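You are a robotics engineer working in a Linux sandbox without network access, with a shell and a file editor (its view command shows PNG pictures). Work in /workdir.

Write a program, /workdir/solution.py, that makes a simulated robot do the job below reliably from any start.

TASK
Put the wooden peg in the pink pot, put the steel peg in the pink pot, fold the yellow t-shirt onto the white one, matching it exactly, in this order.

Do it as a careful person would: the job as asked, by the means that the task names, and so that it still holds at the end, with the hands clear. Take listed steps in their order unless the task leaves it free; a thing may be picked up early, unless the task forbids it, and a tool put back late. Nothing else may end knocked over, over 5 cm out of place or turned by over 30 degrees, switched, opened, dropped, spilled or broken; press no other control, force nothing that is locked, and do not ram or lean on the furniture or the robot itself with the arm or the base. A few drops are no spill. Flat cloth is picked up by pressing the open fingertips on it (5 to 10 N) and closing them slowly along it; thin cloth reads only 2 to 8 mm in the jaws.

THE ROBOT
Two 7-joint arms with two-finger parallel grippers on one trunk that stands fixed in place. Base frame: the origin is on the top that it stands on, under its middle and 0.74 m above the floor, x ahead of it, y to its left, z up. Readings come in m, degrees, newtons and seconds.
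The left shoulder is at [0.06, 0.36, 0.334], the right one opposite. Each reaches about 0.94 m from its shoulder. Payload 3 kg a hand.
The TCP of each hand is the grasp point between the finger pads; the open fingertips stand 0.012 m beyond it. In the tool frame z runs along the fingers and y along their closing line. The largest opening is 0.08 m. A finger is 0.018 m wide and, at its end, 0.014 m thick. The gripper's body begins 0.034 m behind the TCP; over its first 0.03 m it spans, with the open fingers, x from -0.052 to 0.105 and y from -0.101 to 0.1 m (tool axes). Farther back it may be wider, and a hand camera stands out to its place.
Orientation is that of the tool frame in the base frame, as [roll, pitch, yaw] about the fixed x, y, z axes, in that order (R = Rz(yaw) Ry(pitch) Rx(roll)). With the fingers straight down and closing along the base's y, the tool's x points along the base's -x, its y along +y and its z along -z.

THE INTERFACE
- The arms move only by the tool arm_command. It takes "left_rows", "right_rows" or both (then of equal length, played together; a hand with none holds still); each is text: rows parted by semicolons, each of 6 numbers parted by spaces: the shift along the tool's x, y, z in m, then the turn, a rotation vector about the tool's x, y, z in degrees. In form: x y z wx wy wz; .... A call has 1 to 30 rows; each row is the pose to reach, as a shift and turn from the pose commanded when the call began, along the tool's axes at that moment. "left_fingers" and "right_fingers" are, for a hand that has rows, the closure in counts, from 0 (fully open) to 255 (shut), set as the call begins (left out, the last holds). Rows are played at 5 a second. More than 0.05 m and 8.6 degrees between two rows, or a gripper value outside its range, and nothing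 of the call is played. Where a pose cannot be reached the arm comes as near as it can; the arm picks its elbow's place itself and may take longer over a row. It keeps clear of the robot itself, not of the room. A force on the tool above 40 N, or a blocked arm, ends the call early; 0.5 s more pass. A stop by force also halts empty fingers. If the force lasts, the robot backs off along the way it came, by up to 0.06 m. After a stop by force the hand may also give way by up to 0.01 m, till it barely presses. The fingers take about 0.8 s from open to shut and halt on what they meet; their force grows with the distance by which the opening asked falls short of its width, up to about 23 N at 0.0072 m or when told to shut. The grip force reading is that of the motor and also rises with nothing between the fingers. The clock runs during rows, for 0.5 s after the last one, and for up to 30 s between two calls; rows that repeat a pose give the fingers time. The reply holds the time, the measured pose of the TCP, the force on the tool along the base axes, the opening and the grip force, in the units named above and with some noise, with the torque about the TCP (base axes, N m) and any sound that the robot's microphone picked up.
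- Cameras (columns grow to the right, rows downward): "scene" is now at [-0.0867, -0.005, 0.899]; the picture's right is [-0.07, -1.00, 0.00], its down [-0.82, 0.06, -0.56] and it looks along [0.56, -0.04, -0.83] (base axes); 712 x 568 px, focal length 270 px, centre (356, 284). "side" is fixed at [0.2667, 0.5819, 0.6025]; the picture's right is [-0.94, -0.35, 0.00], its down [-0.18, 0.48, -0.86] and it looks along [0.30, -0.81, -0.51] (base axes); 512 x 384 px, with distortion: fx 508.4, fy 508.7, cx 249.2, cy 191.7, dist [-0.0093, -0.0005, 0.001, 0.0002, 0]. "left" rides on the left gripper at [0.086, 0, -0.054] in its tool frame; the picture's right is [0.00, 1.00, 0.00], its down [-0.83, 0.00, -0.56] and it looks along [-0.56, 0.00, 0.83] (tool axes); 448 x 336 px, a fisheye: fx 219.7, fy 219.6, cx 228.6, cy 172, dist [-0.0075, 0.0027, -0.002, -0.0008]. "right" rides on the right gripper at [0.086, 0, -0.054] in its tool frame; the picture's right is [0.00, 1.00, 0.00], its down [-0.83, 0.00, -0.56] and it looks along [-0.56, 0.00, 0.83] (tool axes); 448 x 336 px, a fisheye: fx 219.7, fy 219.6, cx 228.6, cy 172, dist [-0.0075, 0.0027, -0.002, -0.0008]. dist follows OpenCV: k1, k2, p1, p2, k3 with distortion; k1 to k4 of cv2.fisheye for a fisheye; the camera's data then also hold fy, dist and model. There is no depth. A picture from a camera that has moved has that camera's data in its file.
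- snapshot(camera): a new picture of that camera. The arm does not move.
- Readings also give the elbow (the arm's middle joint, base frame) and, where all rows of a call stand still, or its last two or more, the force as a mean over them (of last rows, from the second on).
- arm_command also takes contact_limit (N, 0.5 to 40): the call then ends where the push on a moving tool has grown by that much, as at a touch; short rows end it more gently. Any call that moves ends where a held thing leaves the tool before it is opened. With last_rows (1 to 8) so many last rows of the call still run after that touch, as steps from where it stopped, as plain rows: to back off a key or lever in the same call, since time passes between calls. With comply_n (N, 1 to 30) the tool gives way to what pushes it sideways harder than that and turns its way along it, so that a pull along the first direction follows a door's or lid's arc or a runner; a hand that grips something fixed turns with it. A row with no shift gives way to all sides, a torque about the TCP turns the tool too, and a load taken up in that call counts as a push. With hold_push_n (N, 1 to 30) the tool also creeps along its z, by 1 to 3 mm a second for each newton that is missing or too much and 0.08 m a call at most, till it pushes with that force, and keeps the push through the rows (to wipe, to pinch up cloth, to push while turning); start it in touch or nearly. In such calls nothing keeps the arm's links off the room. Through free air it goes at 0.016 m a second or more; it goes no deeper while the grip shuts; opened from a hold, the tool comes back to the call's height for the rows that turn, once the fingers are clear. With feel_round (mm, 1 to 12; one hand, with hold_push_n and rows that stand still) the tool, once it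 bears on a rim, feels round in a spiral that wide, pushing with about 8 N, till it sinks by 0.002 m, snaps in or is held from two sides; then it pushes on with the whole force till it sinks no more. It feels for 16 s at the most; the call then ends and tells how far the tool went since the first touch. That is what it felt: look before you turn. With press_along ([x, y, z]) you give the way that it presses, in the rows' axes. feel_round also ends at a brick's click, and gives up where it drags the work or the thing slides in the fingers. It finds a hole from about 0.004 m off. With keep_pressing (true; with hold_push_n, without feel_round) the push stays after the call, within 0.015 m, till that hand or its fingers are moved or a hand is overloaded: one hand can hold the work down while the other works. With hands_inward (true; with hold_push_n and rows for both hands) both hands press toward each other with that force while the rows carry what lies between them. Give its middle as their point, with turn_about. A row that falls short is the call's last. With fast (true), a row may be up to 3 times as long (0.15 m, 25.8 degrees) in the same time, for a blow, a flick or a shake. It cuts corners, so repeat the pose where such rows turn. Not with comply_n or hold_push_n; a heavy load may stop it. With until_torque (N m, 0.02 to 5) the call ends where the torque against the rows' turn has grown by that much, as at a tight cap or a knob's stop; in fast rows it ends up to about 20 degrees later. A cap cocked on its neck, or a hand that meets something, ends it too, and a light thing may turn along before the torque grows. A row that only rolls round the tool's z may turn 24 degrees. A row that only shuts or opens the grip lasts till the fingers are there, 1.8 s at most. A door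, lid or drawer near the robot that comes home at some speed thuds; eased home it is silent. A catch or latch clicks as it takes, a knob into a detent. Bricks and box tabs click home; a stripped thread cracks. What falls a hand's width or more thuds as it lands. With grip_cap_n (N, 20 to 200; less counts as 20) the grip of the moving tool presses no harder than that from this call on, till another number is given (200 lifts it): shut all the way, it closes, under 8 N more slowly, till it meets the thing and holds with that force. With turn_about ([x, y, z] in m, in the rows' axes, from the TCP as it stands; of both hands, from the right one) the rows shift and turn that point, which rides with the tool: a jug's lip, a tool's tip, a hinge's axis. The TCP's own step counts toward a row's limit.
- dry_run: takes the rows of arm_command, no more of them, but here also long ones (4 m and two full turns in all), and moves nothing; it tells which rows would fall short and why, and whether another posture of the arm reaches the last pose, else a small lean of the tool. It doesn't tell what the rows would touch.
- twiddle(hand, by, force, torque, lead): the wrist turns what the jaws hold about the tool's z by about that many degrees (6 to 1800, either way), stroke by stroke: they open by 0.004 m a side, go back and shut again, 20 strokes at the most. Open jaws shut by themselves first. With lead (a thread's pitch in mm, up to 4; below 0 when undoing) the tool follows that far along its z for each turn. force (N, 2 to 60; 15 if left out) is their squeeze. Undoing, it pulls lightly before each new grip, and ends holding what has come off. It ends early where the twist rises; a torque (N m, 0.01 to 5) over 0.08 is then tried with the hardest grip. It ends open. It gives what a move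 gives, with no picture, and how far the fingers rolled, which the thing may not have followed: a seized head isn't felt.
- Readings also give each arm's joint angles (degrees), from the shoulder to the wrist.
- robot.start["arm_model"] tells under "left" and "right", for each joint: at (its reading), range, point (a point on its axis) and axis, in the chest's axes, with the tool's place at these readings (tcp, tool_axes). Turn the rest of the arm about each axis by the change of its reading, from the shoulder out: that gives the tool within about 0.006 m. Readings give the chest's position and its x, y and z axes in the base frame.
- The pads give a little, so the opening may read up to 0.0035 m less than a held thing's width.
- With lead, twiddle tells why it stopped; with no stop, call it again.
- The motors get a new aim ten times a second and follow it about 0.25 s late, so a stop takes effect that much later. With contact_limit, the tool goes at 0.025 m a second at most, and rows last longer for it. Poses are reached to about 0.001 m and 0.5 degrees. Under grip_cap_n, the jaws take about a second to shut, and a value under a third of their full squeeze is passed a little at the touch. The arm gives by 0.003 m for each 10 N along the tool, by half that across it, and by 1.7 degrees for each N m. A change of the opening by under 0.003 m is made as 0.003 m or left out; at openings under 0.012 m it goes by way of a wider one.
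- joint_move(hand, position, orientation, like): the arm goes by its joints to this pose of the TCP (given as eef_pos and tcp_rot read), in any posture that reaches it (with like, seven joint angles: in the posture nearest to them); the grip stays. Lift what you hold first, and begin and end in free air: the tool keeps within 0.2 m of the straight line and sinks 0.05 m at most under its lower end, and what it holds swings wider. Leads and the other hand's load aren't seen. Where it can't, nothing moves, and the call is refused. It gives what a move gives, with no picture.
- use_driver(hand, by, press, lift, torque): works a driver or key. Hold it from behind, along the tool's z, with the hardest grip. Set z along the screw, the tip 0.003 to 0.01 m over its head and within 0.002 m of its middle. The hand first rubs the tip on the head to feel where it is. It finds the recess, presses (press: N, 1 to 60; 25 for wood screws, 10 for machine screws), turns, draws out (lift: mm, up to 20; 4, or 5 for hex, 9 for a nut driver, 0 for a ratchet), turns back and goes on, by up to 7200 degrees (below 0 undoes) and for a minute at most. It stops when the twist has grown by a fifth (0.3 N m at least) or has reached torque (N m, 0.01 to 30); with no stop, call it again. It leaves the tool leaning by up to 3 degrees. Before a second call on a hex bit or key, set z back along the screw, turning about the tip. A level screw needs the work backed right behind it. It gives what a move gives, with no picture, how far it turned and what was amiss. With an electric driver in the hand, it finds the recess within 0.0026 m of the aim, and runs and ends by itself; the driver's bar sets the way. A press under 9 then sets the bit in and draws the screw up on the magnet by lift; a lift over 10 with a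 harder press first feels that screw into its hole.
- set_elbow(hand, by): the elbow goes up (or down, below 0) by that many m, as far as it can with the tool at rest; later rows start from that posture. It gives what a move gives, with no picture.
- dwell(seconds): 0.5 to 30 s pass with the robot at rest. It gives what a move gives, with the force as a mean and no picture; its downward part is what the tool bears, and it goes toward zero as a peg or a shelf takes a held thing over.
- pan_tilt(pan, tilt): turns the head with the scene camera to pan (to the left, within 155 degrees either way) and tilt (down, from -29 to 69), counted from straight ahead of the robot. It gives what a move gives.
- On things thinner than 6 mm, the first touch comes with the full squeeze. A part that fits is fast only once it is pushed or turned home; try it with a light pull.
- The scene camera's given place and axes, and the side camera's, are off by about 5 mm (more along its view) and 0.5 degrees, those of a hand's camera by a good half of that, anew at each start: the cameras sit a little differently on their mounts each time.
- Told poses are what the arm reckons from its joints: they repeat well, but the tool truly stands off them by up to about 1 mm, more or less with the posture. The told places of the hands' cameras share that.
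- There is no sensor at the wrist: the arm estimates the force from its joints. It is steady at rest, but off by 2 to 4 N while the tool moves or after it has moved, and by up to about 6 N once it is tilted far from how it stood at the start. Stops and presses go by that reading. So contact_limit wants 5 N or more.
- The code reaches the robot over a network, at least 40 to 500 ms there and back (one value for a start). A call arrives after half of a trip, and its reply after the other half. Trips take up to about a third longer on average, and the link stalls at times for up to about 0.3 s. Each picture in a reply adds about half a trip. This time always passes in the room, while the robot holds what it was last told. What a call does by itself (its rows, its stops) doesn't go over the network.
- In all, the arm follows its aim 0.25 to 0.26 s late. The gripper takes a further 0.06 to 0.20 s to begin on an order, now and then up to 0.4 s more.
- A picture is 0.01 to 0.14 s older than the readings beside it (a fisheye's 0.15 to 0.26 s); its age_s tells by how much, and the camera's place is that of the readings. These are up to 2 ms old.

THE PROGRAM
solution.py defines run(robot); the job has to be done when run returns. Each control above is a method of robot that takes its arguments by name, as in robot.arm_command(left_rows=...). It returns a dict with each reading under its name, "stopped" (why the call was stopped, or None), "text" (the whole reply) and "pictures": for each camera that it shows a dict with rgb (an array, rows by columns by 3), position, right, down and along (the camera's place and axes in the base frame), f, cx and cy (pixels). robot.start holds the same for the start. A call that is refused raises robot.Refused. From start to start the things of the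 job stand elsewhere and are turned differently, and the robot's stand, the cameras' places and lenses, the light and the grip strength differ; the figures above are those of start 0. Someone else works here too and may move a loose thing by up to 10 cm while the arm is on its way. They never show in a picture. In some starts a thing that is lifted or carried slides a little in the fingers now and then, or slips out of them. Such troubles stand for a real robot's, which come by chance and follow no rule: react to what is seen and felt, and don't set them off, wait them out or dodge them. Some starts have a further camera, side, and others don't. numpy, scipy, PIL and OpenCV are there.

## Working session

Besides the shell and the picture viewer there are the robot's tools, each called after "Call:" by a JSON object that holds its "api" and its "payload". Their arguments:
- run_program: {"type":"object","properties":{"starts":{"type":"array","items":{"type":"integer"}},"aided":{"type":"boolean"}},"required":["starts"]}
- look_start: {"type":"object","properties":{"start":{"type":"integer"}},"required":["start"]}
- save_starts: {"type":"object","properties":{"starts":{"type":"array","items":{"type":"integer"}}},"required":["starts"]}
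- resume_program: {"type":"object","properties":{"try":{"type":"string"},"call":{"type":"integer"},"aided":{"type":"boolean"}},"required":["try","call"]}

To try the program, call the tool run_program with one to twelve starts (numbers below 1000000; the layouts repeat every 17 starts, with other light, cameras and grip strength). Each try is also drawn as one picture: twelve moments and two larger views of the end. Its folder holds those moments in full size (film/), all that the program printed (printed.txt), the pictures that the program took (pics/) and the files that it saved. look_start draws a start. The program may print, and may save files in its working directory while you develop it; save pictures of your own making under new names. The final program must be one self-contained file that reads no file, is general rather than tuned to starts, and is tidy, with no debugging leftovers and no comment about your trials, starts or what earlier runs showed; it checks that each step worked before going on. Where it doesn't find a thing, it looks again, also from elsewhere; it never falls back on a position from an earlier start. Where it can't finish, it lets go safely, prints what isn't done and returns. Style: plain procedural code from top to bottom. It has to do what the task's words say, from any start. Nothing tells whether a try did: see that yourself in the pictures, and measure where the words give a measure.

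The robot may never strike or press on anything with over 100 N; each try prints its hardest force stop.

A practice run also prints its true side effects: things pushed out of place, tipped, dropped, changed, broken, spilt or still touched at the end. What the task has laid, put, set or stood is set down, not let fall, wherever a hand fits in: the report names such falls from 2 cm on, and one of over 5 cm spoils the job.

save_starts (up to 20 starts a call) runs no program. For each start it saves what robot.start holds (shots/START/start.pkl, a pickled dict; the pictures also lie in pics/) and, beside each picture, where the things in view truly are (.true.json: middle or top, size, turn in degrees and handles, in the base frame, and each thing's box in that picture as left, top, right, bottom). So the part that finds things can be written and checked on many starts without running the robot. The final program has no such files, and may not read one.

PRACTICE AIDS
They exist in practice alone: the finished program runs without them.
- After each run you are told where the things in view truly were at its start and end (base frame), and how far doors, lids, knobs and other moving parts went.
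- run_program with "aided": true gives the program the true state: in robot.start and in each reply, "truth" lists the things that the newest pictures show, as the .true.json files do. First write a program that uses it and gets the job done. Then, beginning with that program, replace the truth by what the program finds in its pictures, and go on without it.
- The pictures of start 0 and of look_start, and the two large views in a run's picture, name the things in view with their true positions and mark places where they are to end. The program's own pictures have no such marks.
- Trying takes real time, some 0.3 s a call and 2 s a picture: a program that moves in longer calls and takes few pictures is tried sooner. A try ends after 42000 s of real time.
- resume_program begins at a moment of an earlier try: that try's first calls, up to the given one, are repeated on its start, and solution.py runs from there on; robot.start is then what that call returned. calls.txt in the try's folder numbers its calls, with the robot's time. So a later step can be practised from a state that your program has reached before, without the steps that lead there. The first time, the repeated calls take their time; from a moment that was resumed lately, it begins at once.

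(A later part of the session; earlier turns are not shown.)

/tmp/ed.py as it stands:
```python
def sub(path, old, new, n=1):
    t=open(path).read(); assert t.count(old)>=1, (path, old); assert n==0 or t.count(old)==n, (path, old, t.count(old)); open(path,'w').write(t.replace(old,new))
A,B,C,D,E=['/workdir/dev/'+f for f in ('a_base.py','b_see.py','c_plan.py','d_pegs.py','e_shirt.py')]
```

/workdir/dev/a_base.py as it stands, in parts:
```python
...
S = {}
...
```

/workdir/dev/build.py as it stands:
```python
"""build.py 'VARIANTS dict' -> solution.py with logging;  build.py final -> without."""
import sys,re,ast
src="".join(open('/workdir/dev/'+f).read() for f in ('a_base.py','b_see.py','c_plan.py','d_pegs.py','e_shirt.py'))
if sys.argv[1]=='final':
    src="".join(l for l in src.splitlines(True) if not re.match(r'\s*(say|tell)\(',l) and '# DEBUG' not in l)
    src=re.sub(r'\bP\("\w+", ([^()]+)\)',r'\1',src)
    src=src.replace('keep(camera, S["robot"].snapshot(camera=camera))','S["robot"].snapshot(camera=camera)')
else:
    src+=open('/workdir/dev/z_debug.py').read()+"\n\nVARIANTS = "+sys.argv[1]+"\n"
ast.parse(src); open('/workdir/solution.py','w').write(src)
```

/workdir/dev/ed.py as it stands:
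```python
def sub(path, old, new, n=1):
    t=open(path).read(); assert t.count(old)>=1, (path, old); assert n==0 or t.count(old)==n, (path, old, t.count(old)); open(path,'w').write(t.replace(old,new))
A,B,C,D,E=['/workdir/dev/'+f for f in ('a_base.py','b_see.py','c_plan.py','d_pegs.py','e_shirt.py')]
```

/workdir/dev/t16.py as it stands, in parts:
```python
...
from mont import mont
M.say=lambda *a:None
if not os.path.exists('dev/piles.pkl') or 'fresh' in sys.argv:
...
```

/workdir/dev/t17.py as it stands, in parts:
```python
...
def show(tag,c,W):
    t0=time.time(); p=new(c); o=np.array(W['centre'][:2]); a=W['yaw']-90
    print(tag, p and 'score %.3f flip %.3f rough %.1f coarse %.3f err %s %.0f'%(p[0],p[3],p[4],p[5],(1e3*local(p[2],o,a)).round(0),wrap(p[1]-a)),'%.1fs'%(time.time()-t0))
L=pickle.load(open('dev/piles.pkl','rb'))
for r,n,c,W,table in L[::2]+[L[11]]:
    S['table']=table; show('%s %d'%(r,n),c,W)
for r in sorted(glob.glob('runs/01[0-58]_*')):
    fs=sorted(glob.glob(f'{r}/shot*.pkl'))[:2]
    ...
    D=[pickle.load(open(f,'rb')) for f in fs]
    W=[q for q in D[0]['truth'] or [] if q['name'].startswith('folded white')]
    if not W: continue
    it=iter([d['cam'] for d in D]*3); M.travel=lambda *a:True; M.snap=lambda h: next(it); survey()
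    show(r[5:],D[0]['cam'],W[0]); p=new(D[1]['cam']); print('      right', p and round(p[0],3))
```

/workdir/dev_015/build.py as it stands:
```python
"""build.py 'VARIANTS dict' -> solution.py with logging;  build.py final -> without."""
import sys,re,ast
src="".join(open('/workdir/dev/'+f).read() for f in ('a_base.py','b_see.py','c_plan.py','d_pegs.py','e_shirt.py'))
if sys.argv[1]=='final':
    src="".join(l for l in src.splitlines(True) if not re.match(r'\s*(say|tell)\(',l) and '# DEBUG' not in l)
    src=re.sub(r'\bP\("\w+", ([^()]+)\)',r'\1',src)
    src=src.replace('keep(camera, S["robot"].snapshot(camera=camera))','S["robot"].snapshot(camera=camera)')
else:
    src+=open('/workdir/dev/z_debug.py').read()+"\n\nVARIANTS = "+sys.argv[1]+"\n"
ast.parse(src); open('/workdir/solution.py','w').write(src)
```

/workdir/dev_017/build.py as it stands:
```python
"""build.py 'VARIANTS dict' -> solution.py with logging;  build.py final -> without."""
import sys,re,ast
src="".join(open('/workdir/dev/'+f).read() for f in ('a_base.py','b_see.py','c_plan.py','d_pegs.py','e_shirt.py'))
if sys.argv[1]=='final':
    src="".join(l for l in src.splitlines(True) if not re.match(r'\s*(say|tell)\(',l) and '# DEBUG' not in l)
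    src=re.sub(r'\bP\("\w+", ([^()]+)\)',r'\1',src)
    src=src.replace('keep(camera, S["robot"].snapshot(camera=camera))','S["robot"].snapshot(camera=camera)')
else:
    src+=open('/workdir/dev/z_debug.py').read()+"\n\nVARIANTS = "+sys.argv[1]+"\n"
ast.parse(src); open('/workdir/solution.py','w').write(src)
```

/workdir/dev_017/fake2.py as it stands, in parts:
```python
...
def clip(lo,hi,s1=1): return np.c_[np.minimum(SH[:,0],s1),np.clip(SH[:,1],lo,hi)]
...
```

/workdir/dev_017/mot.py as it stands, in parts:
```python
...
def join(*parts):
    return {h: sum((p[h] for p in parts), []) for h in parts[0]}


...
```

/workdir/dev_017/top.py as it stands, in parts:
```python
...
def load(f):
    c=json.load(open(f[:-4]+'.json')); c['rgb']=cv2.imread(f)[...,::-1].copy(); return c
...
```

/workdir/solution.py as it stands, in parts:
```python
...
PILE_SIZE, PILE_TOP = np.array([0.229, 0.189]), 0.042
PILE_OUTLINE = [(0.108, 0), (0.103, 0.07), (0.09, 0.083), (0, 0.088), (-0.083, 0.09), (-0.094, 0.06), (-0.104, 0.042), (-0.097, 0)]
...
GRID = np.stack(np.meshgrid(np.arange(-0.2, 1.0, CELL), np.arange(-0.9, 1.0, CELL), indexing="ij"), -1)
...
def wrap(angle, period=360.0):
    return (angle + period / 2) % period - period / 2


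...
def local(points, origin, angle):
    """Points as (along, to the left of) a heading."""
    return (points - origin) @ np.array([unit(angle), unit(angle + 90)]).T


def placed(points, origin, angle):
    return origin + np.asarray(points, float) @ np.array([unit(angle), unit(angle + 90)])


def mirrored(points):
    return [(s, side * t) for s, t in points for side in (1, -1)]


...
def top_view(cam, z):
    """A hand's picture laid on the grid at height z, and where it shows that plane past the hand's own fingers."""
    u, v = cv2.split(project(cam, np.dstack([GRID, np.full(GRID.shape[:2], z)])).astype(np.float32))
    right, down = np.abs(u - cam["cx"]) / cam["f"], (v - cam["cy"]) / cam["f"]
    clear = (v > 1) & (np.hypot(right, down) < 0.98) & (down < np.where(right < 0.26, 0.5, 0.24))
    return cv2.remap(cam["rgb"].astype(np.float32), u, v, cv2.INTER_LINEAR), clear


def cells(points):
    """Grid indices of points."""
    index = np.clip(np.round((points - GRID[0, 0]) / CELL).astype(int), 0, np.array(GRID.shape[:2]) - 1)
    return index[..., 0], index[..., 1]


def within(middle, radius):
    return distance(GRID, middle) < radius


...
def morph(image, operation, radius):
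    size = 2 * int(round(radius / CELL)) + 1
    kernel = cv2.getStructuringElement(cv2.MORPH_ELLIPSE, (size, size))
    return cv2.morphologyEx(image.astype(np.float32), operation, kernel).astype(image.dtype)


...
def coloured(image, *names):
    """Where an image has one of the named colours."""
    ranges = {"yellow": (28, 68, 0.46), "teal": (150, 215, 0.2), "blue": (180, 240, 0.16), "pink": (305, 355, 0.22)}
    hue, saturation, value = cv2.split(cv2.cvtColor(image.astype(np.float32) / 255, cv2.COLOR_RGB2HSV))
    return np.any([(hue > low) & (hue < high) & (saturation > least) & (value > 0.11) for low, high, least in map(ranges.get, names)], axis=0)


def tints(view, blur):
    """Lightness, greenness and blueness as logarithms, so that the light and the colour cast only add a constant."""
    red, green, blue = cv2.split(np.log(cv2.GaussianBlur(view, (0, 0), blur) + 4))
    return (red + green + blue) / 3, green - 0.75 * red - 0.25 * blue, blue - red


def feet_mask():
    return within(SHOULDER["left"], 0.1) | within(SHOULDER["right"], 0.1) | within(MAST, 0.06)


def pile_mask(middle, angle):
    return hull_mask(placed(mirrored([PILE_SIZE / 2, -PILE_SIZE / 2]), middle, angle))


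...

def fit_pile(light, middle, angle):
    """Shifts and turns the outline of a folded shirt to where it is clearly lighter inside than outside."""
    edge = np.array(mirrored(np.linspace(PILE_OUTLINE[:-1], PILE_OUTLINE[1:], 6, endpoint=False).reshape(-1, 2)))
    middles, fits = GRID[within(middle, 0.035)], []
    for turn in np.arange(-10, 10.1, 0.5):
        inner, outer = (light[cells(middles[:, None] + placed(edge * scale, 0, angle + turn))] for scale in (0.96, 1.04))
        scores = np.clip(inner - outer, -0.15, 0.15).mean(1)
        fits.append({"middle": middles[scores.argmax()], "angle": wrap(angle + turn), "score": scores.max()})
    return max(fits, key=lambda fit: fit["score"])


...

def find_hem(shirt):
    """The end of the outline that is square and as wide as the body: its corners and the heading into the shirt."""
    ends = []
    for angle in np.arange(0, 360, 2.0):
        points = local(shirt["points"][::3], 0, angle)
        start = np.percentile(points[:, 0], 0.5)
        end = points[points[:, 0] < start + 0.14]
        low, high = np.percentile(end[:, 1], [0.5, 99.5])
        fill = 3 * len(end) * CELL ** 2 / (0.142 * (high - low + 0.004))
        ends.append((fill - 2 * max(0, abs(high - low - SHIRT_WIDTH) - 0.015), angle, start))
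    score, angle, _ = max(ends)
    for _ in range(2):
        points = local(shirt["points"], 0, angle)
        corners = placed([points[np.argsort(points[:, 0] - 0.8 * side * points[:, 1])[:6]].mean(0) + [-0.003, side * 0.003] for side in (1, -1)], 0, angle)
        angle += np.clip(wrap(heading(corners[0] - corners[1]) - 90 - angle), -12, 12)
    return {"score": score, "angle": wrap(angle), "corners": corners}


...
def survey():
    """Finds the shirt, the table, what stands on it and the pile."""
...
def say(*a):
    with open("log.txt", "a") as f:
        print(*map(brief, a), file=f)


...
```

```bash
cd /workdir && python3 - <<'EOF'
t=open('dev/t17.py').read()
t=t.replace("for r,n,c,W,table in L[::2]+[L[11]]:","for r,n,c,W,table in []:")
t=t.replace('''    W=[q for q in D[0]['truth'] or [] if q['name'].startswith('folded white')]
    if not W: continue
''','')
t=t.replace("    show(r[5:],D[0]['cam'],W[0])","    W=[dict(centre=S['pile']['middle'],yaw=S['pile']['angle']+90)]\n    show(r[5:]+' a%.0f'%S['pile']['angle'],D[0]['cam'],W[0])")
t=t.replace("glob.glob('runs/01[0-58]_*')","glob.glob('runs/01[0-8]_*')")
open('dev/t17.py','w').write(t)
EOF
python3 dev/t17.py | paste - - | cut -c1-130
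```

```text
010_start100 a-43 score 0.103 flip 0.097 rough 4.0 coarse 0.008 err [0. 0.] 1 1.3s	      right 0.103
010_start101 a4 score 0.116 flip 0.113 rough 3.2 coarse 0.027 err [0. 0.] -0 1.4s	      right 0.093
010_start102 a1 score 0.130 flip 0.116 rough 4.3 coarse 0.009 err [2. 2.] -1 1.3s	      right 0.114
010_start103 a-4 score 0.090 flip 0.086 rough 0.3 coarse 0.011 err [ 8. -4.] -180 1.4s	      right 0.049
010_start104 a4 score 0.107 flip 0.101 rough 3.4 coarse 0.025 err [0. 0.] -0 1.4s	      right 0.064
010_start105 a-4 score 0.113 flip 0.112 rough 3.7 coarse 0.025 err [0. 0.] 4 1.5s	      right 0.064
010_start106 a10 score 0.114 flip 0.112 rough 3.1 coarse 0.017 err [0. 0.] -2 1.4s	      right 0.065
010_start107 a8 score 0.121 flip 0.118 rough 3.5 coarse 0.016 err [0. 0.] -2 1.6s	      right 0.092
010_start108 a4 score 0.121 flip 0.113 rough 3.4 coarse 0.020 err [-0. -2.] 2 1.5s	      right 0.086
010_start109 a1 score 0.107 flip 0.105 rough 3.8 coarse 0.017 err [0. 0.] -1 1.5s	      right 0.081
010_start110 a7 score 0.129 flip 0.114 rough 3.7 coarse 0.012 err [0. 0.] -1 1.5s	      right 0.1
010_start111 a4 score 0.088 flip 0.088 rough 0.3 coarse 0.006 err [ 8. -0.] 180 1.5s	      right 0.064
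012_start112 a4 score 0.122 flip 0.114 rough 3.6 coarse 0.012 err [0. 0.] -0 1.5s	      right 0.102
012_start117 a-43 score 0.117 flip 0.116 rough 3.6 coarse 0.010 err [0. 0.] -2 1.5s	      right 0.131
012_start120 a-4 score 0.111 flip 0.111 rough 0.4 coarse 0.022 err [ 8. -2.] -180 1.4s	      right 0.095
014_start112 a4 score 0.116 flip 0.112 rough 3.5 coarse 0.015 err [0. 0.] -0 1.4s	      right 0.101
014_start117 a-45 score 0.116 flip 0.115 rough 3.4 coarse 0.009 err [0. 0.] 0 1.4s	      right 0.129
014_start119 a-0 score 0.124 flip 0.113 rough 4.4 coarse 0.013 err [0. 0.] 0 1.4s	      right 0.11
014_start120 a-4 score 0.115 flip 0.114 rough 0.4 coarse 0.013 err [ 8. -4.] -180 1.5s	      right 0.095
014_start124 a6 score 0.108 flip 0.108 rough 3.9 coarse 0.009 err [0. 0.] -0 1.5s	      right 0.092
014_start125 a6 score 0.133 flip 0.123 rough 3.2 coarse 0.021 err [0. 0.] 0 1.6s	      right 0.093
015_start127 a7 score 0.129 flip 0.123 rough 3.6 coarse 0.018 err [0. 0.] -1 1.4s	      right 0.109
015_start133 a7 score 0.102 flip 0.099 rough 3.8 coarse 0.022 err [0. 0.] -1 1.4s	      right 0.104
015_start134 a-45 score 0.128 flip 0.120 rough 4.3 coarse 0.010 err [0. 0.] 0 1.4s	      right 0.136
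015_start136 a2 score 0.124 flip 0.110 rough 4.6 coarse 0.018 err [0. 0.] 2 1.4s	      right 0.127
015_start137 a-4 score 0.105 flip 0.105 rough 0.3 coarse 0.013 err [ 8. -2.] -180 1.5s	      right 0.058
015_start139 a-4 score 0.116 flip 0.117 rough 0.3 coarse 0.013 err [ 8. -2.] -180 1.5s	      right 0.094
017_start1 a-4 score 0.107 flip 0.105 rough 3.3 coarse 0.017 err [0. 0.] 0 1.5s	      right 0.058
017_start12 a4 score 0.088 flip 0.087 rough 0.2 coarse 0.019 err [8. 2.] 180 1.4s	      right 0.063
017_start13 a7 score 0.094 flip 0.092 rough 3.8 coarse 0.020 err [0. 2.] -1 1.5s	      right 0.064
017_start2 a4 score 0.106 flip 0.098 rough 3.8 coarse 0.016 err [0. 0.] -0 1.5s	      right 0.064
017_start5 a7 score 0.105 flip 0.103 rough 3.7 coarse 0.012 err [ 2. -0.] -1 1.5s	      right 0.086
017_start9 a4 score 0.100 flip 0.098 rough 3.6 coarse 0.009 err [0. 0.] -0 1.4s	      right 0.069
018_start144 a8 score 0.124 flip 0.110 rough 4.0 coarse 0.018 err [0. 2.] -2 1.5s	      right 0.098
018_start149 a7 score 0.093 flip 0.091 rough 3.2 coarse 0.021 err [0. 0.] -1 1.4s	      right 0.064
018_start151 a-43 score 0.103 flip 0.096 rough 3.1 coarse 0.006 err [0. 0.] -2 1.4s	      right 0.104
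018_start153 a-0 score 0.129 flip 0.110 rough 3.7 coarse 0.008 err [0. 0.] 0 1.4s	      right 0.117
018_start154 a-4 score 0.112 flip 0.110 rough 0.3 coarse 0.022 err [ 8. -2.] -180 1.4s	      right 0.093
018_start156 a-0 score 0.107 flip 0.106 rough 0.3 coarse 0.018 err [ 6. -2.] 178 1.4s	      right 0.097
```

```bash
cd /workdir && python3 - <<'EOF'
exec(open('/workdir/dev/ed.py').read())
t=open(B).read()
i,j=t.index("def fit_pile("),t.index("def find_hem(")
t=t[:i]+'''def fit_pile(light, middle, angles):
    """Shifts and turns the outline of a folded shirt to where it is clearly lighter inside than outside."""
    edge = np.array(mirrored(np.linspace(PILE_OUTLINE[:-1], PILE_OUTLINE[1:], 6, endpoint=False).reshape(-1, 2)))
    middles, fits = GRID[within(middle, 0.05)], []
    for angle in angles:
        inner, outer = (light[cells(middles[:, None] + placed(edge * scale, 0, angle))] for scale in (0.96, 1.04))
        scores = np.clip(inner - outer, -0.15, 0.15).mean(1)
        fits.append({"middle": middles[scores.argmax()], "angle": wrap(angle), "score": scores.max()})
    return max(fits, key=lambda fit: fit["score"])


def find_pile(cam):
    """The white shirt, a little bluer than the table: its middle and the heading away from its collar, the rougher end."""
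    view, clear = top_view(cam, PILE_TOP - 0.008)
    light, _, blue = tints(view, 1.5)
    plain = S["table"] & clear & ~feet_mask() & ~morph(coloured(view, "pink", "blue", "yellow"), cv2.MORPH_DILATE, 0.002)
    if plain.sum() < 10000:
        return None
    blue = np.clip(blue - np.percentile(blue[plain], 35), -0.03, 0.12) * plain
    contrast = 1.5 * cv2.blur(blue, (80, 80)) - cv2.blur(blue, (170, 170)) / (cv2.blur(plain.astype(np.float32), (170, 170)) + 0.05)
    pile = fit_pile(light, GRID[np.unravel_index(np.argmax(np.where(plain, contrast, -1)), plain.shape)], np.arange(0, 180, 3.0))
    along, across = cv2.split(local(GRID, pile["middle"], pile["angle"]))
    rough = np.hypot(*np.gradient(light))
    back, front = (rough[(np.abs(along - s) < 0.03) & (np.abs(across) < 0.05)].mean() for s in (-0.065, 0.065))
    pile = fit_pile(light, pile["middle"], pile["angle"] + 180 * (front > back) + np.arange(-6, 6.1, 0.5))
    say("   fit", pile, back / front, plain[pile_mask(pile["middle"], pile["angle"])].mean())
    return pile if pile["score"] > 0.07 and plain[pile_mask(pile["middle"], pile["angle"])].mean() > 0.8 else None


'''+t[j:]
open(B,'w').write(t)
EOF
python3 dev/build.py '{}' && python3 dev/t16.py | tail -1; cat > /tmp/fp.py <<'EOF'
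import sys,glob,pickle,os,re; sys.path[:0]=['/workdir','/workdir/dev']
os.chdir('/workdir')
import solution as M
from solution import *
out=[]
M.say=lambda *a:out.append(' '.join(map(M.brief,a)))
for r in sorted(glob.glob('runs/01[0-8]_*')):
    fs=sorted(glob.glob(f'{r}/shot*.pkl'))
    if len(fs)<2 or 'left' not in fs[0]: continue
    D=[pickle.load(open(f,'rb')) for f in fs[:2]]
    it=iter([d['cam'] for d in D]*3); M.travel=lambda *a:True; M.snap=lambda h: next(it); out.clear(); survey(); print(r[5:],out)
    if r[-3:] in ('144','151'):
        for f in fs[2:]:
            c=pickle.load(open(f,'rb'))['cam']
            if c.get('model')=='fisheye': out.clear(); p=find_pile(c); print('    ',f[-17:-4],np.round(c['position'],2),p is not None,out)
EOF
python3 /tmp/fp.py | cut -c1-140
```

```text
[ -0.44  -1.24   0.4  118.88] [2.60890782 2.68745233 1.11355287 8.93675556] 25 25
010_start100 ['   fit {middle:[0.634 0.354] angle:-43 score:0.104} 0.293 0.963']
010_start101 ['   fit {middle:[0.556 0.536] angle:4 score:0.118} 3 0.963']
010_start102 ['   fit {middle:[0.556 0.456] angle:1.000 score:0.130} 4 0.951']
010_start103 ['   fit {middle:[0.540 0.566] angle:-4 score:0.089} 0.281 0.971']
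010_start104 ['   fit {middle:[0.542 0.592] angle:4 score:0.108} 3 0.964']
010_start105 ['   fit {middle:[0.534 0.544] angle:-4 score:0.117} 4 0.965']
010_start106 ['   fit {middle:[0.532 0.548] angle:10 score:0.116} 3 0.972']
010_start107 ['   fit {middle:[0.544 0.534] angle:8 score:0.123} 3 0.968']
010_start108 ['   fit {middle:[0.550 0.548] angle:4 score:0.122} 3 0.973']
010_start109 ['   fit {middle:[0.558 0.558] angle:1.000 score:0.108} 4 0.965']
010_start110 ['   fit {middle:[0.552 0.518] angle:7 score:0.131} 4 0.960']
010_start111 ['   fit {middle:[0.544 0.590] angle:4 score:0.088} 4 0.962']
012_start112 ['   fit {middle:[0.540 0.544] angle:4 score:0.123} 4 0.963']
012_start117 ['   fit {middle:[0.638 0.352] angle:-43 score:0.118} 0.341 0.974']
012_start120 ['   fit {middle:[0.532 0.556] angle:-4 score:0.114} 0.373 0.962']
014_start112 ['   fit {middle:[0.542 0.544] angle:4 score:0.118} 4 0.962']
014_start117 ['   fit {middle:[0.636 0.352] angle:-45 score:0.116} 0.323 0.970']
014_start119 ['   fit {middle:[0.562 0.452] angle:-0.500 score:0.124} 4 0.979']
014_start120 ['   fit {middle:[0.536 0.558] angle:-4 score:0.117} 0.370 0.970']
014_start124 ['   fit {middle:[0.550 0.538] angle:6 score:0.109} 4 0.974']
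014_start125 ['   fit {middle:[0.544 0.542] angle:6 score:0.133} 3 0.971']
015_start127 ['   fit {middle:[0.552 0.530] angle:7 score:0.132} 4 0.966']
015_start133 ['   fit {middle:[0.546 0.494] angle:7 score:0.104} 4 0.972']
015_start134 ['   fit {middle:[0.632 0.344] angle:-45 score:0.128} 0.283 0.969']
015_start136 ['   fit {middle:[0.560 0.446] angle:1.500 score:0.126} 5 0.981']
015_start137 ['   fit {middle:[0.538 0.556] angle:-4 score:0.106} 0.346 0.967']
015_start139 ['   fit {middle:[0.538 0.536] angle:-4 score:0.119} 0.313 0.963']
017_start1 ['   fit {middle:[0.532 0.560] angle:-4 score:0.108} 0.356 0.966']
017_start12 ['   fit {middle:[0.546 0.548] angle:4 score:0.088} 6 0.955']
017_start13 ['   fit {middle:[0.548 0.562] angle:7 score:0.096} 4 0.966']
017_start2 ['   fit {middle:[0.538 0.592] angle:4 score:0.106} 4 0.955']
017_start5 ['   fit {middle:[0.552 0.534] angle:7 score:0.106} 4 0.974']
017_start9 ['   fit {middle:[0.542 0.592] angle:4 score:0.100} 4 0.951']
018_start144 ['   fit {middle:[0.558 0.524] angle:8 score:0.125} 4 0.970']
     shot003_right [ 0.48 -0.25  0.26] False ['   fit {middle:[0.536 -0.324] angle:-90 score:0.077} 0.176 0.708']
     shot004_right [ 0.62 -0.17  0.26] True ['   fit {middle:[0.612 -0.316] angle:-88 score:0.092} 0.557 0.981']
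     shot005_right [ 0.54 -0.13  0.14] False ['   fit {middle:[0.604 -0.276] angle:-98 score:0.115} 0.398 0.581']
     shot006_right [ 0.4  -0.22  0.14] False ['   fit {middle:[0.432 -0.354] angle:28 score:0.111} 2.486 0.311']
     shot007_right [ 0.48 -0.25  0.26] False ['   fit {middle:[0.588 -0.022] angle:-94 score:0.090} 0.128 0.750']
     shot008_right [ 0.65 -0.28  0.26] False ['   fit {middle:[0.656 -0.030] angle:0.500 score:0.085} 2.664 0.378']
     shot009_right [ 0.66 -0.2   0.14] False []
     shot010_right [ 0.44 -0.33  0.13] False ['   fit {middle:[0.558 -0.302] angle:85 score:0.111} 1.053 0.490']
     shot011_right [ 0.48 -0.25  0.26] True ['   fit {middle:[0.600 -0.324] angle:86 score:0.089} 1.767 0.949']
     /shot012_left [0.52 0.17 0.57] False ['   fit {middle:[0.556 0.516] angle:6 score:0.062} 1.047 0.367']
     /shot013_left [0.52 0.19 0.57] False ['   fit {middle:[0.556 0.516] angle:7 score:0.080} 1.058 0.484']
     /shot015_left [0.48 0.01 0.57] True ['   fit {middle:[0.182 -0.054] angle:16 score:0.077} 1.164 0.917']
     /shot016_left [0.47 0.01 0.5 ] False ['   fit {middle:[0.184 -0.076] angle:20 score:0.062} 1.636 0.941']
     /shot017_left [0.47 0.01 0.5 ] False ['   fit {middle:[0.180 -0.068] angle:16 score:0.064} 1.597 0.944']
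     /shot018_left [0.58 0.04 0.42] False ['   fit {middle:[0.210 0.026] angle:42 score:0.046} 5 1.000']
     /shot019_left [0.56 0.52 0.42] True ['   fit {middle:[0.554 0.524] angle:8 score:0.134} 4 1.000']
     /shot020_left [0.56 0.22 0.42] True ['   fit {middle:[0.558 0.222] angle:2.000 score:0.112} 1.889 1.000']
     /shot021_left [0.55 0.22 0.59] True ['   fit {middle:[0.562 0.228] angle:2.000 score:0.119} 4 1.000']
     /shot022_left [ 0.48 -0.03  0.42] False ['   fit {middle:[0.556 0.216] angle:3.000 score:0.070} 1.006 0.420']
     /shot023_left [0.57 0.22 0.42] False ['   fit {middle:[0.600 0.044] angle:-177 score:0.065} 1.315 0.911']
     /shot025_left [0.56 0.52 0.42] False ['   fit {middle:[0.644 0.564] angle:65 score:0.043} 2.105 0.491']
018_start149 ['   fit {middle:[0.544 0.570] angle:7 score:0.094} 3 0.972']
018_start151 ['   fit {middle:[0.632 0.346] angle:-43 score:0.103} 0.386 0.978']
     /shot003_left [ 0.08 -0.09  0.26] False ['   fit {middle:[0.142 0.112] angle:159 score:0.069} 4 0.801']
     /shot004_left [ 0.21 -0.17  0.26] False ['   fit {middle:[0.164 -0.162] angle:-4 score:0.087} 0.392 0.779']
     /shot005_left [ 0.29 -0.12  0.14] False ['   fit {middle:[0.150 -0.176] angle:-51 score:0.035} 0.344 0.545']
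     /shot006_left [ 0.16 -0.13  0.14] False []
     /shot007_left [ 0.08 -0.1   0.26] True ['   fit {middle:[0.136 0.132] angle:113 score:0.072} 1.718 0.868']
     /shot008_left [ 0.15 -0.26  0.26] False ['   fit {middle:[0.150 -0.178] angle:-6 score:0.055} 0.264 0.791']
     /shot009_left [ 0.23 -0.19  0.1 ] False []
     /shot010_left [ 0.16 -0.13  0.15] False ['   fit {middle:[0.022 -0.194] angle:-80 score:0.099} 0.676 0.226']
     /shot011_left [ 0.08 -0.1   0.26] True ['   fit {middle:[0.132 0.128] angle:116 score:0.074} 1.705 0.869']
     /shot012_left [0.33 0.1  0.57] True ['   fit {middle:[0.632 0.352] angle:-40 score:0.092} 0.329 0.967']
     /shot013_left [0.38 0.13 0.57] True ['   fit {middle:[0.632 0.350] angle:-43 score:0.092} 0.351 0.968']
     /shot015_left [0.36 0.13 0.57] True ['   fit {middle:[0.632 0.350] angle:-43 score:0.093} 0.425 0.976']
     /shot016_left [0.36 0.13 0.5 ] True ['   fit {middle:[0.632 0.350] angle:-43 score:0.110} 0.365 0.917']
     /shot017_left [0.36 0.13 0.5 ] True ['   fit {middle:[0.632 0.350] angle:-42 score:0.110} 0.355 0.930']
     /shot018_left [0.44 0.2  0.42] True ['   fit {middle:[0.632 0.350] angle:-43 score:0.109} 0.455 0.935']
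     /shot019_left [0.44 0.2  0.42] True ['   fit {middle:[0.632 0.350] angle:-43 score:0.115} 0.407 0.932']
     /shot020_left [0.63 0.34 0.42] True ['   fit {middle:[0.634 0.350] angle:-43 score:0.116} 0.437 1.000']
     /shot021_left [0.57 0.28 0.42] True ['   fit {middle:[0.574 0.282] angle:-41 score:0.114} 0.418 1.000']
     /shot022_left [0.38 0.11 0.42] True ['   fit {middle:[0.572 0.282] angle:-38 score:0.090} 0.117 0.874']
     /shot023_left [0.57 0.28 0.42] False ['   fit {middle:[0.344 0.356] angle:-45 score:0.045} 0.899 0.959']
     /shot024_left [0.57 0.28 0.42] False ['   fit {middle:[0.348 0.352] angle:129 score:0.049} 1.213 0.963']
     /shot025_left [0.57 0.28 0.42] False ['   fit {middle:[0.342 0.354] angle:-45 score:0.039} 0.904 0.968']
     /shot027_left [0.63 0.34 0.42] False ['   fit {middle:[0.372 0.322] angle:-140 score:0.053} 0.767 0.968']
018_start153 ['   fit {middle:[0.560 0.456] angle:-0.500 score:0.130} 4 0.934']
018_start154 ['   fit {middle:[0.538 0.558] angle:-4 score:0.112} 0.328 0.962']
018_start156 ['   fit {middle:[0.534 0.538] angle:-0.500 score:0.107} 0.308 0.968']
```

```bash
cd /workdir && python3 - <<'EOF'
exec(open('/workdir/dev/ed.py').read())
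sub(B,'''    say("   fit", pile, back / front, plain[pile_mask(pile["middle"], pile["angle"])].mean())
    return pile if pile["score"] > 0.07 and plain[pile_mask(pile["middle"], pile["angle"])].mean() > 0.8 else None
''','''    inside = pile_mask(pile["middle"], pile["angle"])
    bluer = blue[inside].mean() - np.median(blue[within(pile["middle"], 0.22) & ~inside & plain])
    say("   fit", pile, back / front, plain[inside].mean(), bluer)
    return pile if pile["score"] > 0.07 and plain[inside].mean() > 0.8 and bluer > 0.02 else None
''')
EOF
python3 dev/build.py '{}' && python3 dev/t16.py | tail -1; python3 /tmp/fp.py | grep -v False | sed -E 's/.*(start[0-9]+|shot[0-9]+).*score:([0-9.]+)\} (.*)/\1 \2 \3/' | tr -d "']" | paste - - - ; sed -i 's/M.say=lambda \*a:None/M.say=lambda *a:print(*map(M.brief,a[2:]),end=" | ") if "v" in sys.argv else None/' dev/t16.py; python3 dev/t16.py v | cut -c1-48 | paste - - -
```

```text
[ -0.44  -1.24   0.4  118.88] [2.60890782 2.68745233 1.11355287 8.93675556] 25 25
start100 0.104 0.293 0.963 0.052	start101 0.118 3 0.963 0.057	start102 0.130 4 0.951 0.061
start103 0.089 0.281 0.971 0.054	start104 0.108 3 0.964 0.044	start105 0.117 4 0.965 0.050
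start106 0.116 3 0.972 0.051	start107 0.123 3 0.968 0.052	start108 0.122 3 0.973 0.051
start109 0.108 4 0.965 0.053	start110 0.131 4 0.960 0.047	start111 0.088 4 0.962 0.044
start112 0.123 4 0.963 0.048	start117 0.118 0.341 0.974 0.069	start120 0.114 0.373 0.962 0.046
start112 0.118 4 0.962 0.048	start117 0.116 0.323 0.970 0.071	start119 0.124 4 0.979 0.068
start120 0.117 0.370 0.970 0.047	start124 0.109 4 0.974 0.048	start125 0.133 3 0.971 0.051
start127 0.132 4 0.966 0.050	start133 0.104 4 0.972 0.055	start134 0.128 0.283 0.969 0.057
start136 0.126 5 0.981 0.068	start137 0.106 0.346 0.967 0.053	start139 0.119 0.313 0.963 0.051
start1 0.108 0.356 0.966 0.044	start12 0.088 6 0.955 0.061	start13 0.096 4 0.966 0.049
start2 0.106 4 0.955 0.042	start5 0.106 4 0.974 0.059	start9 0.100 4 0.951 0.040
start144 0.125 4 0.970 0.060	shot004 0.092 0.557 0.981 0.056	shot011 0.089 1.767 0.949 0.020
shot015 0.077 1.164 0.917 0.036	shot019 0.134 4 1.000 0.064	shot020 0.112 1.889 1.000 0.057
shot021 0.119 4 1.000 0.060	start149 0.094 3 0.972 0.045	start151 0.103 0.386 0.978 0.063
shot011 0.074 1.705 0.869 0.021	shot012 0.092 0.329 0.967 0.068	shot013 0.092 0.351 0.968 0.056
shot015 0.093 0.425 0.976 0.045	shot016 0.110 0.365 0.917 0.062	shot017 0.110 0.355 0.930 0.065
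shot018 0.109 0.455 0.935 0.050	shot019 0.115 0.407 0.932 0.061	shot020 0.116 0.437 1.000 0.061
shot021 0.114 0.418 1.000 0.064	shot022 0.090 0.117 0.874 0.051	start153 0.130 4 0.934 0.049
start154 0.112 0.328 0.962 0.043	start156 0.107 0.308 0.968 0.053	
3 0.992 0.043 | 015_start127 19 [0.55 0.53 0.42]	1.635 1.000 0.049 | 015_start127 20 [0.57 0.21 0	4 1.000 0.058 | 015_start136 31 [0.56 0.44 0.42]
2.340 1.000 0.059 | 015_start136 32 [0.56 0.21 0	4 1.000 0.064 | 015_start136 33 [0.55 0.21 0.59]	4 1.000 0.075 | 015_start137 23 [0.54 0.55 0.42]
0.370 1.000 0.063 | 015_start137 24 [0.51 0.29 0	4 0.998 0.056 | 015_start139 19 [0.54 0.53 0.42]	2.253 1.000 0.052 | 015_start139 20 [0.51 0.28 0
0.313 1.000 0.057 | 015_start139 21 [0.51 0.28 0	4 1.000 0.064 | 018_start144 19 [0.56 0.52 0.42]	1.889 1.000 0.057 | 018_start144 20 [0.56 0.22 0
4 1.000 0.060 | 018_start144 21 [0.55 0.22 0.59]	3 1.000 0.056 | 018_start149 20 [0.55 0.57 0.42]	1.965 1.000 0.048 | 018_start149 21 [0.56 0.22 0
5 1.000 0.070 | 018_start149 22 [0.55 0.22 0.59]	0.437 1.000 0.061 | 018_start151 20 [0.63 0.34 0	0.418 1.000 0.064 | 018_start151 21 [0.57 0.28 0
4 0.993 0.044 | 018_start153 20 [0.56 0.46 0.42]	2.478 1.000 0.043 | 018_start153 21 [0.56 0.22 0	4 0.996 0.044 | 018_start154 20 [0.54 0.56 0.42]
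2.176 1.000 0.044 | 018_start154 21 [0.52 0.28 0	4 1.000 0.059 | 018_start156 19 [0.54 0.54 0.42]	2.450 1.000 0.055 | 018_start156 20 [0.52 0.28 0
0.386 1.000 0.064 | 018_start156 21 [0.52 0.28 0	[ -0.44  -1.24   0.4  118.88] [2.60890782 2.6874	
```

```bash
cd /workdir && awk '$1>146 && $1<162' runs/018_start144/joints.txt | cut -c1-150; echo; awk '$1>195 && $1<208' runs/018_start151/joints.txt | cut -c1-150; echo;  awk '$1>132 && $1<170' runs/018_start151/joints.txt | cut -c1-150; echo; awk '$1>300 && $1<330' runs/018_start151/joints.txt | cut -c1-150; echo;  awk '$1>186 && $1<204' runs/018_start154/joints.txt | cut -c1-150;awk '$1>204 && $1<214' runs/018_start154/joints.txt | cut -c1-150; sed -n 1,16p runs/018_start151/log.txt | cut -c1-260
```

```text
146.8 | l 0.618 0.065 0.025 -162 -0 0 q 16 42 11 107 -14 32 -125 | r 0.285 -0.021 0.024 18 -0 -0 q 45 21 7 152 -18 8 52
149.8 | l 0.624 0.046 0.135 -162 -0 0 q 15 32 15 106 -12 44 -126 | r 0.290 -0.039 0.134 18 -0 -0 q 34 -3 21 157 2 25 35
152.9 | l 0.472 -0.053 0.419 -90 -21 -0 q 39 15 13 84 -16 98 -38 | r 0.478 -0.324 0.300 18 -0 -0 q 13 -20 -7 145 -3 55 -11
160.2 | l 0.346 -0.190 0.202 9 -2 -0 q 57 21 6 110 -0 50 71 | r 0.662 -0.131 0.192 183 -0 0 q 141 -64 -100 100 -66 76 -127
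161.4 | l 0.332 -0.201 0.182 18 -0 -0 q 60 23 4 110 -2 47 84 | r 0.674 -0.108 0.182 198 0 -0 q 146 -67 -102 95 -67 77 -142

196.7 | l 0.361 0.066 0.418 -90 -21 0 q -5 -24 48 121 1 89 -52 | r 0.478 -0.323 0.300 44 -0 0 q 10 -20 -4 145 -2 55 -37
198.2 | l 0.361 0.066 0.419 -90 -21 0 q 11 -18 35 121 -5 89 -46 | r 0.478 -0.323 0.300 44 -0 0 q 10 -20 -4 145 -2 55 -37
202.3 | l 0.112 0.088 0.184 -46 -16 10 q 28 -36 56 162 30 64 7 | r 0.300 -0.119 0.184 134 -0 2 q 41 -20 4 165 2 37 -90
204.9 | l 0.113 0.088 0.184 -46 -16 10 q 77 -22 2 164 1 57 30 | r 0.300 -0.119 0.184 134 -0 2 q 41 -20 4 165 2 37 -90
207.6 | l 0.161 0.035 0.017 -46 0 0 q 74 18 -2 163 -3 -1 29 | r 0.252 -0.065 0.016 134 -0 -0 q 53 19 0 161 -16 0 -65

134.4 | l 0.310 0.282 0.500 -45 -21 -11 q 4 -37 9 126 3 114 -32 | r 0.511 0.080 0.500 135 -0 0 q 59 15 -18 74 4 91 -93
138.5 | l 0.310 0.281 0.500 -45 -21 -11 q 4 -37 9 126 3 114 -32 | r 0.511 0.081 0.499 135 0 0 q 57 15 -16 75 4 91 -93
140.5 | l 0.417 0.388 0.480 -45 -3 7 q 1 -38 -1 134 -8 82 -44 | r 0.617 0.187 0.480 135 -0 -36 q 58 23 -17 80 10 42 -96
145.2 | l 0.122 0.093 0.027 -45 -17 10 q 32 16 37 162 -26 27 49 | r 0.320 -0.111 0.025 135 -0 0 q 53 17 -4 159 20 4 -106
147.6 | l 0.119 0.091 0.029 -45 -17 10 q 32 15 38 162 -26 27 49 | r 0.313 -0.117 0.030 135 0 0 q 53 16 -4 161 20 3 -106
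151.2 | l 0.361 0.070 0.490 -90 -21 -0 q 21 -17 25 111 -8 100 -46 | r 0.478 -0.324 0.301 135 0 0 q 42 -24 -35 144 -16 57 -117
153.2 | l 0.360 0.070 0.489 -90 -21 -0 q 22 -17 25 111 -8 100 -46 | r 0.478 -0.324 0.299 135 0 0 q 8 -20 -3 145 -1 55 -129
157.7 | l 0.348 0.365 0.182 -136 11 -11 q 18 -23 -21 164 -10 54 -130 | r 0.116 0.106 0.182 44 0 -0 q 32 1 50 143 -2 36 41
160.2 | l 0.348 0.364 0.182 -136 11 -11 q 18 -23 -21 164 -10 54 -130 | r 0.117 0.106 0.182 44 0 0 q 50 1 33 143 -1 36 40
165.0 | l 0.348 0.364 0.014 -136 -0 0 q -97 -40 122 161 98 33 -203 | r 0.117 0.107 0.016 44 0 -0 q 62 29 16 139 -30 16 62
166.7 | l 0.358 0.354 0.015 -136 -0 -0 q -96 -40 122 160 96 33 -199 | r 0.127 0.097 0.016 44 -0 0 q 60 28 16 140 -30 15 60
169.5 | l 0.458 0.251 0.024 -136 -0 -0 q -94 -44 123 144 78 36 -173 | r 0.201 0.019 0.024 44 -0 0 q 49 21 14 151 -31 10 49

302.1 | l 0.202 0.132 0.186 -48 -21 3 q 46 -23 13 163 6 61 5 | r 0.401 -0.066 0.186 132 0 0 q 37 -3 4 146 1 36 -92
304.8 | l 0.254 0.080 0.020 -48 0 1 q 53 18 -2 163 -19 -0 21 | r 0.351 -0.014 0.021 132 0 -1 q 44 25 4 144 -9 10 -76
306.4 | l 0.271 0.094 0.020 -48 0 0 q 48 17 -1 163 -20 -0 18 | r 0.367 0.001 0.022 132 0 -0 q 43 26 5 140 -8 14 -76
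312.9 | l 0.503 0.430 0.293 -131 -0 0 q 69 -47 -70 137 -47 71 -105 | r 0.414 0.328 0.294 49 10 2 q 62 39 2 70 -1 61 14
317.0 | l 0.683 0.273 0.070 -131 -0 0 q 134 -63 -117 104 -67 60 -86 | r 0.595 0.170 0.071 49 -0 -0 q 45 56 -0 71 0 53 -4
321.0 | l 0.699 0.262 0.179 -131 0 0 q 132 -58 -108 101 -59 69 -90 | r 0.610 0.159 0.180 49 -0 -0 q 43 47 0 70 -0 63 -5
324.6 | l 0.699 0.262 0.179 -131 0 0 q 132 -58 -108 101 -59 69 -90 | r 0.478 -0.324 0.299 49 0 -0 q 21 -21 -16 145 -7 55 -39
326.9 | l 0.574 0.219 0.338 -90 -21 0 q 121 -27 -89 113 -44 85 -44 | r 0.478 -0.323 0.299 49 -0 -0 q 21 -21 -15 145 -7 55 -39

187.1 | l 0.625 0.026 0.015 -140 -0 -1 q 23 47 8 99 -11 35 -103 | r 0.339 -0.173 0.014 40 0 0 q 34 19 3 163 13 -2 -16
189.7 | l 0.539 0.131 0.028 -140 -0 -0 q 16 31 8 129 -12 22 -106 | r 0.277 -0.099 0.027 40 -1 -0 q 54 15 -1 163 9 3 4
192.7 | l 0.525 0.146 0.138 -140 -0 -0 q 10 13 14 135 -6 33 -111 | r 0.264 -0.084 0.136 40 -0 0 q 60 -11 -8 166 -3 24 16
195.6 | l 0.407 -0.003 0.418 -90 -21 -0 q 26 -0 26 104 -13 92 -37 | r 0.480 -0.325 0.301 40 0 0 q 40 -24 -34 144 -15 57 -23
197.6 | l 0.407 -0.003 0.419 -90 -21 0 q 26 -0 26 104 -13 92 -37 | r 0.478 -0.323 0.300 39 0 -0 q 5 -20 -0 145 -0 55 -34
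201.2 | l 0.150 0.021 0.183 -51 -0 -0 q 42 -23 38 163 23 37 8 | r 0.339 -0.186 0.184 130 0 5 q 31 -21 1 165 0 41 -98
203.1 | l 0.149 0.019 0.185 -51 0 -0 q 74 -19 2 164 1 35 24 | r 0.339 -0.186 0.184 129 1 5 q 31 -21 0 165 0 41 -98
205.7 | l 0.198 -0.034 0.017 -51 0 0 q 71 23 -0 150 -1 7 21 | r 0.291 -0.133 0.017 129 0 -1 q 43 17 -1 166 -10 -4 -78
207.3 | l 0.210 -0.024 0.017 -51 0 -0 q 68 22 0 151 -1 6 19 | r 0.303 -0.123 0.017 130 0 0 q 42 18 0 163 -10 -1 -78
211.6 | l 0.486 0.213 0.032 -51 0 -0 q 16 22 2 145 -4 13 -29 | r 0.573 0.107 0.033 129 0 -0 q 35 50 8 90 -10 40 -82
#1#2#3survey left {middle:[0.631 0.342] angle:-42} {middle:[0.082 -0.096] covered:0.000} 1 {centre:[0.083 -0.096 0.025] yaw:38 tilt:0}
#4#5   hover wooden {middle:[0.218 -0.172] angle:36 score:0.067} {middle:[0.220 -0.170] angle:36 score:0.057} {centre:[0.219 -0.171 0.008] yaw:38 tilt:0}
[peg shut] t=27.0 real=78 | l 0.218 -0.171 0.020 -144 0 -0 F[-0.7, 0.2, 1.3] w0.0156 | r 0.440 -0.538 0.300 -0 0 0 F[0.0, 1.2, 1.8] w0.0800
#6   over {middle:[0.082 -0.096] covered:0.000} {middle:[0.087 -0.095] covered:0.0015} {centre:[0.083 -0.096 0.025] yaw:38 tilt:0} {centre:[0.083 -0.096 0.074] yaw:-23 tilt:0} {centre:[0.151 -0.259 0.008] yaw:45 tilt:0}
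[peg down] t=35.7 real=109 | l 0.082 -0.096 0.024 -204 -0 0 F[-0.7, -0.9, 1.9] w0.0156 | r 0.440 -0.538 0.300 -0 0 0 F[-0.1, 1.1, 1.8] w0.0800
   unwind left [38 7 36 136 19 50 52] [53 6 22 135 22 50 50]
#7   in pot? wooden True {middle:[0.081 -0.096] covered:0.0010} 0.000 {centre:[0.083 -0.096 0.012] yaw:-23 tilt:0}
#8#9   hover steel {middle:[0.152 -0.260] angle:42 score:0.035} {middle:[0.162 -0.252] angle:48 score:0.034} {centre:[0.151 -0.259 0.008] yaw:45 tilt:0}
[peg shut] t=66.9 real=206 | l 0.152 -0.259 0.018 -138 25 2 F[-0.9, -0.8, 1.6] w0.0160 | r 0.440 -0.538 0.300 -0 0 0 F[-0.4, 0.6, 0.9] w0.0800
#10   over {middle:[0.081 -0.096] covered:0.0010} {middle:[0.086 -0.094] covered:0.0007} {centre:[0.083 -0.096 0.025] yaw:38 tilt:0} {centre:[0.083 -0.096 0.012] yaw:-23 tilt:0} {centre:[0.084 -0.097 0.094] yaw:-24 tilt:48}
   resync left [0.000 -0.000 0.018 0.000 0.200 0.100] stopped in row 2 (left hand): the force on the tool changed by as much as was asked; the commanded pose now lies on the row's line, as far along as the tool got [left joints allow a turn about the tool's z 
[peg down] t=77.6 real=271 | l 0.081 -0.097 0.056 -204 0 0 F[-2.0, -0.4, 2.1] w0.0160 | r 0.440 -0.538 0.300 -0 0 0 F[-0.4, 0.6, 0.8] w0.0800
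   unwind left [36 7 39 136 19 49 52] [52 6 23 136 22 50 50]
#11   in pot? steel True {middle:[0.081 -0.097] covered:0.0012} 0.0010 {centre:[0.090 -0.097 0.028] yaw:-21 tilt:0}
#12see: area 0.0287 print 0.0000 {centre:[0.338 0.102 0.032] top_z:0.111 own_corners:[[0.397 0.049 0.0010] [0.340 0.094 0.0010] [0.372 0.206 0.0010] [0.322 0.009 0.0010]] lies_open:0.200 neck:[0.294 0.177 0.005]}
[see] t=93.3 real=341 | l 0.335 0.041 0.489 -90 -21 0 F[-1.5, -0.5, 0.0] w0.0796 | r 0.478 -0.323 0.301 0 0 0 F[0.8, -0.2, 2.6] w0.0800
```

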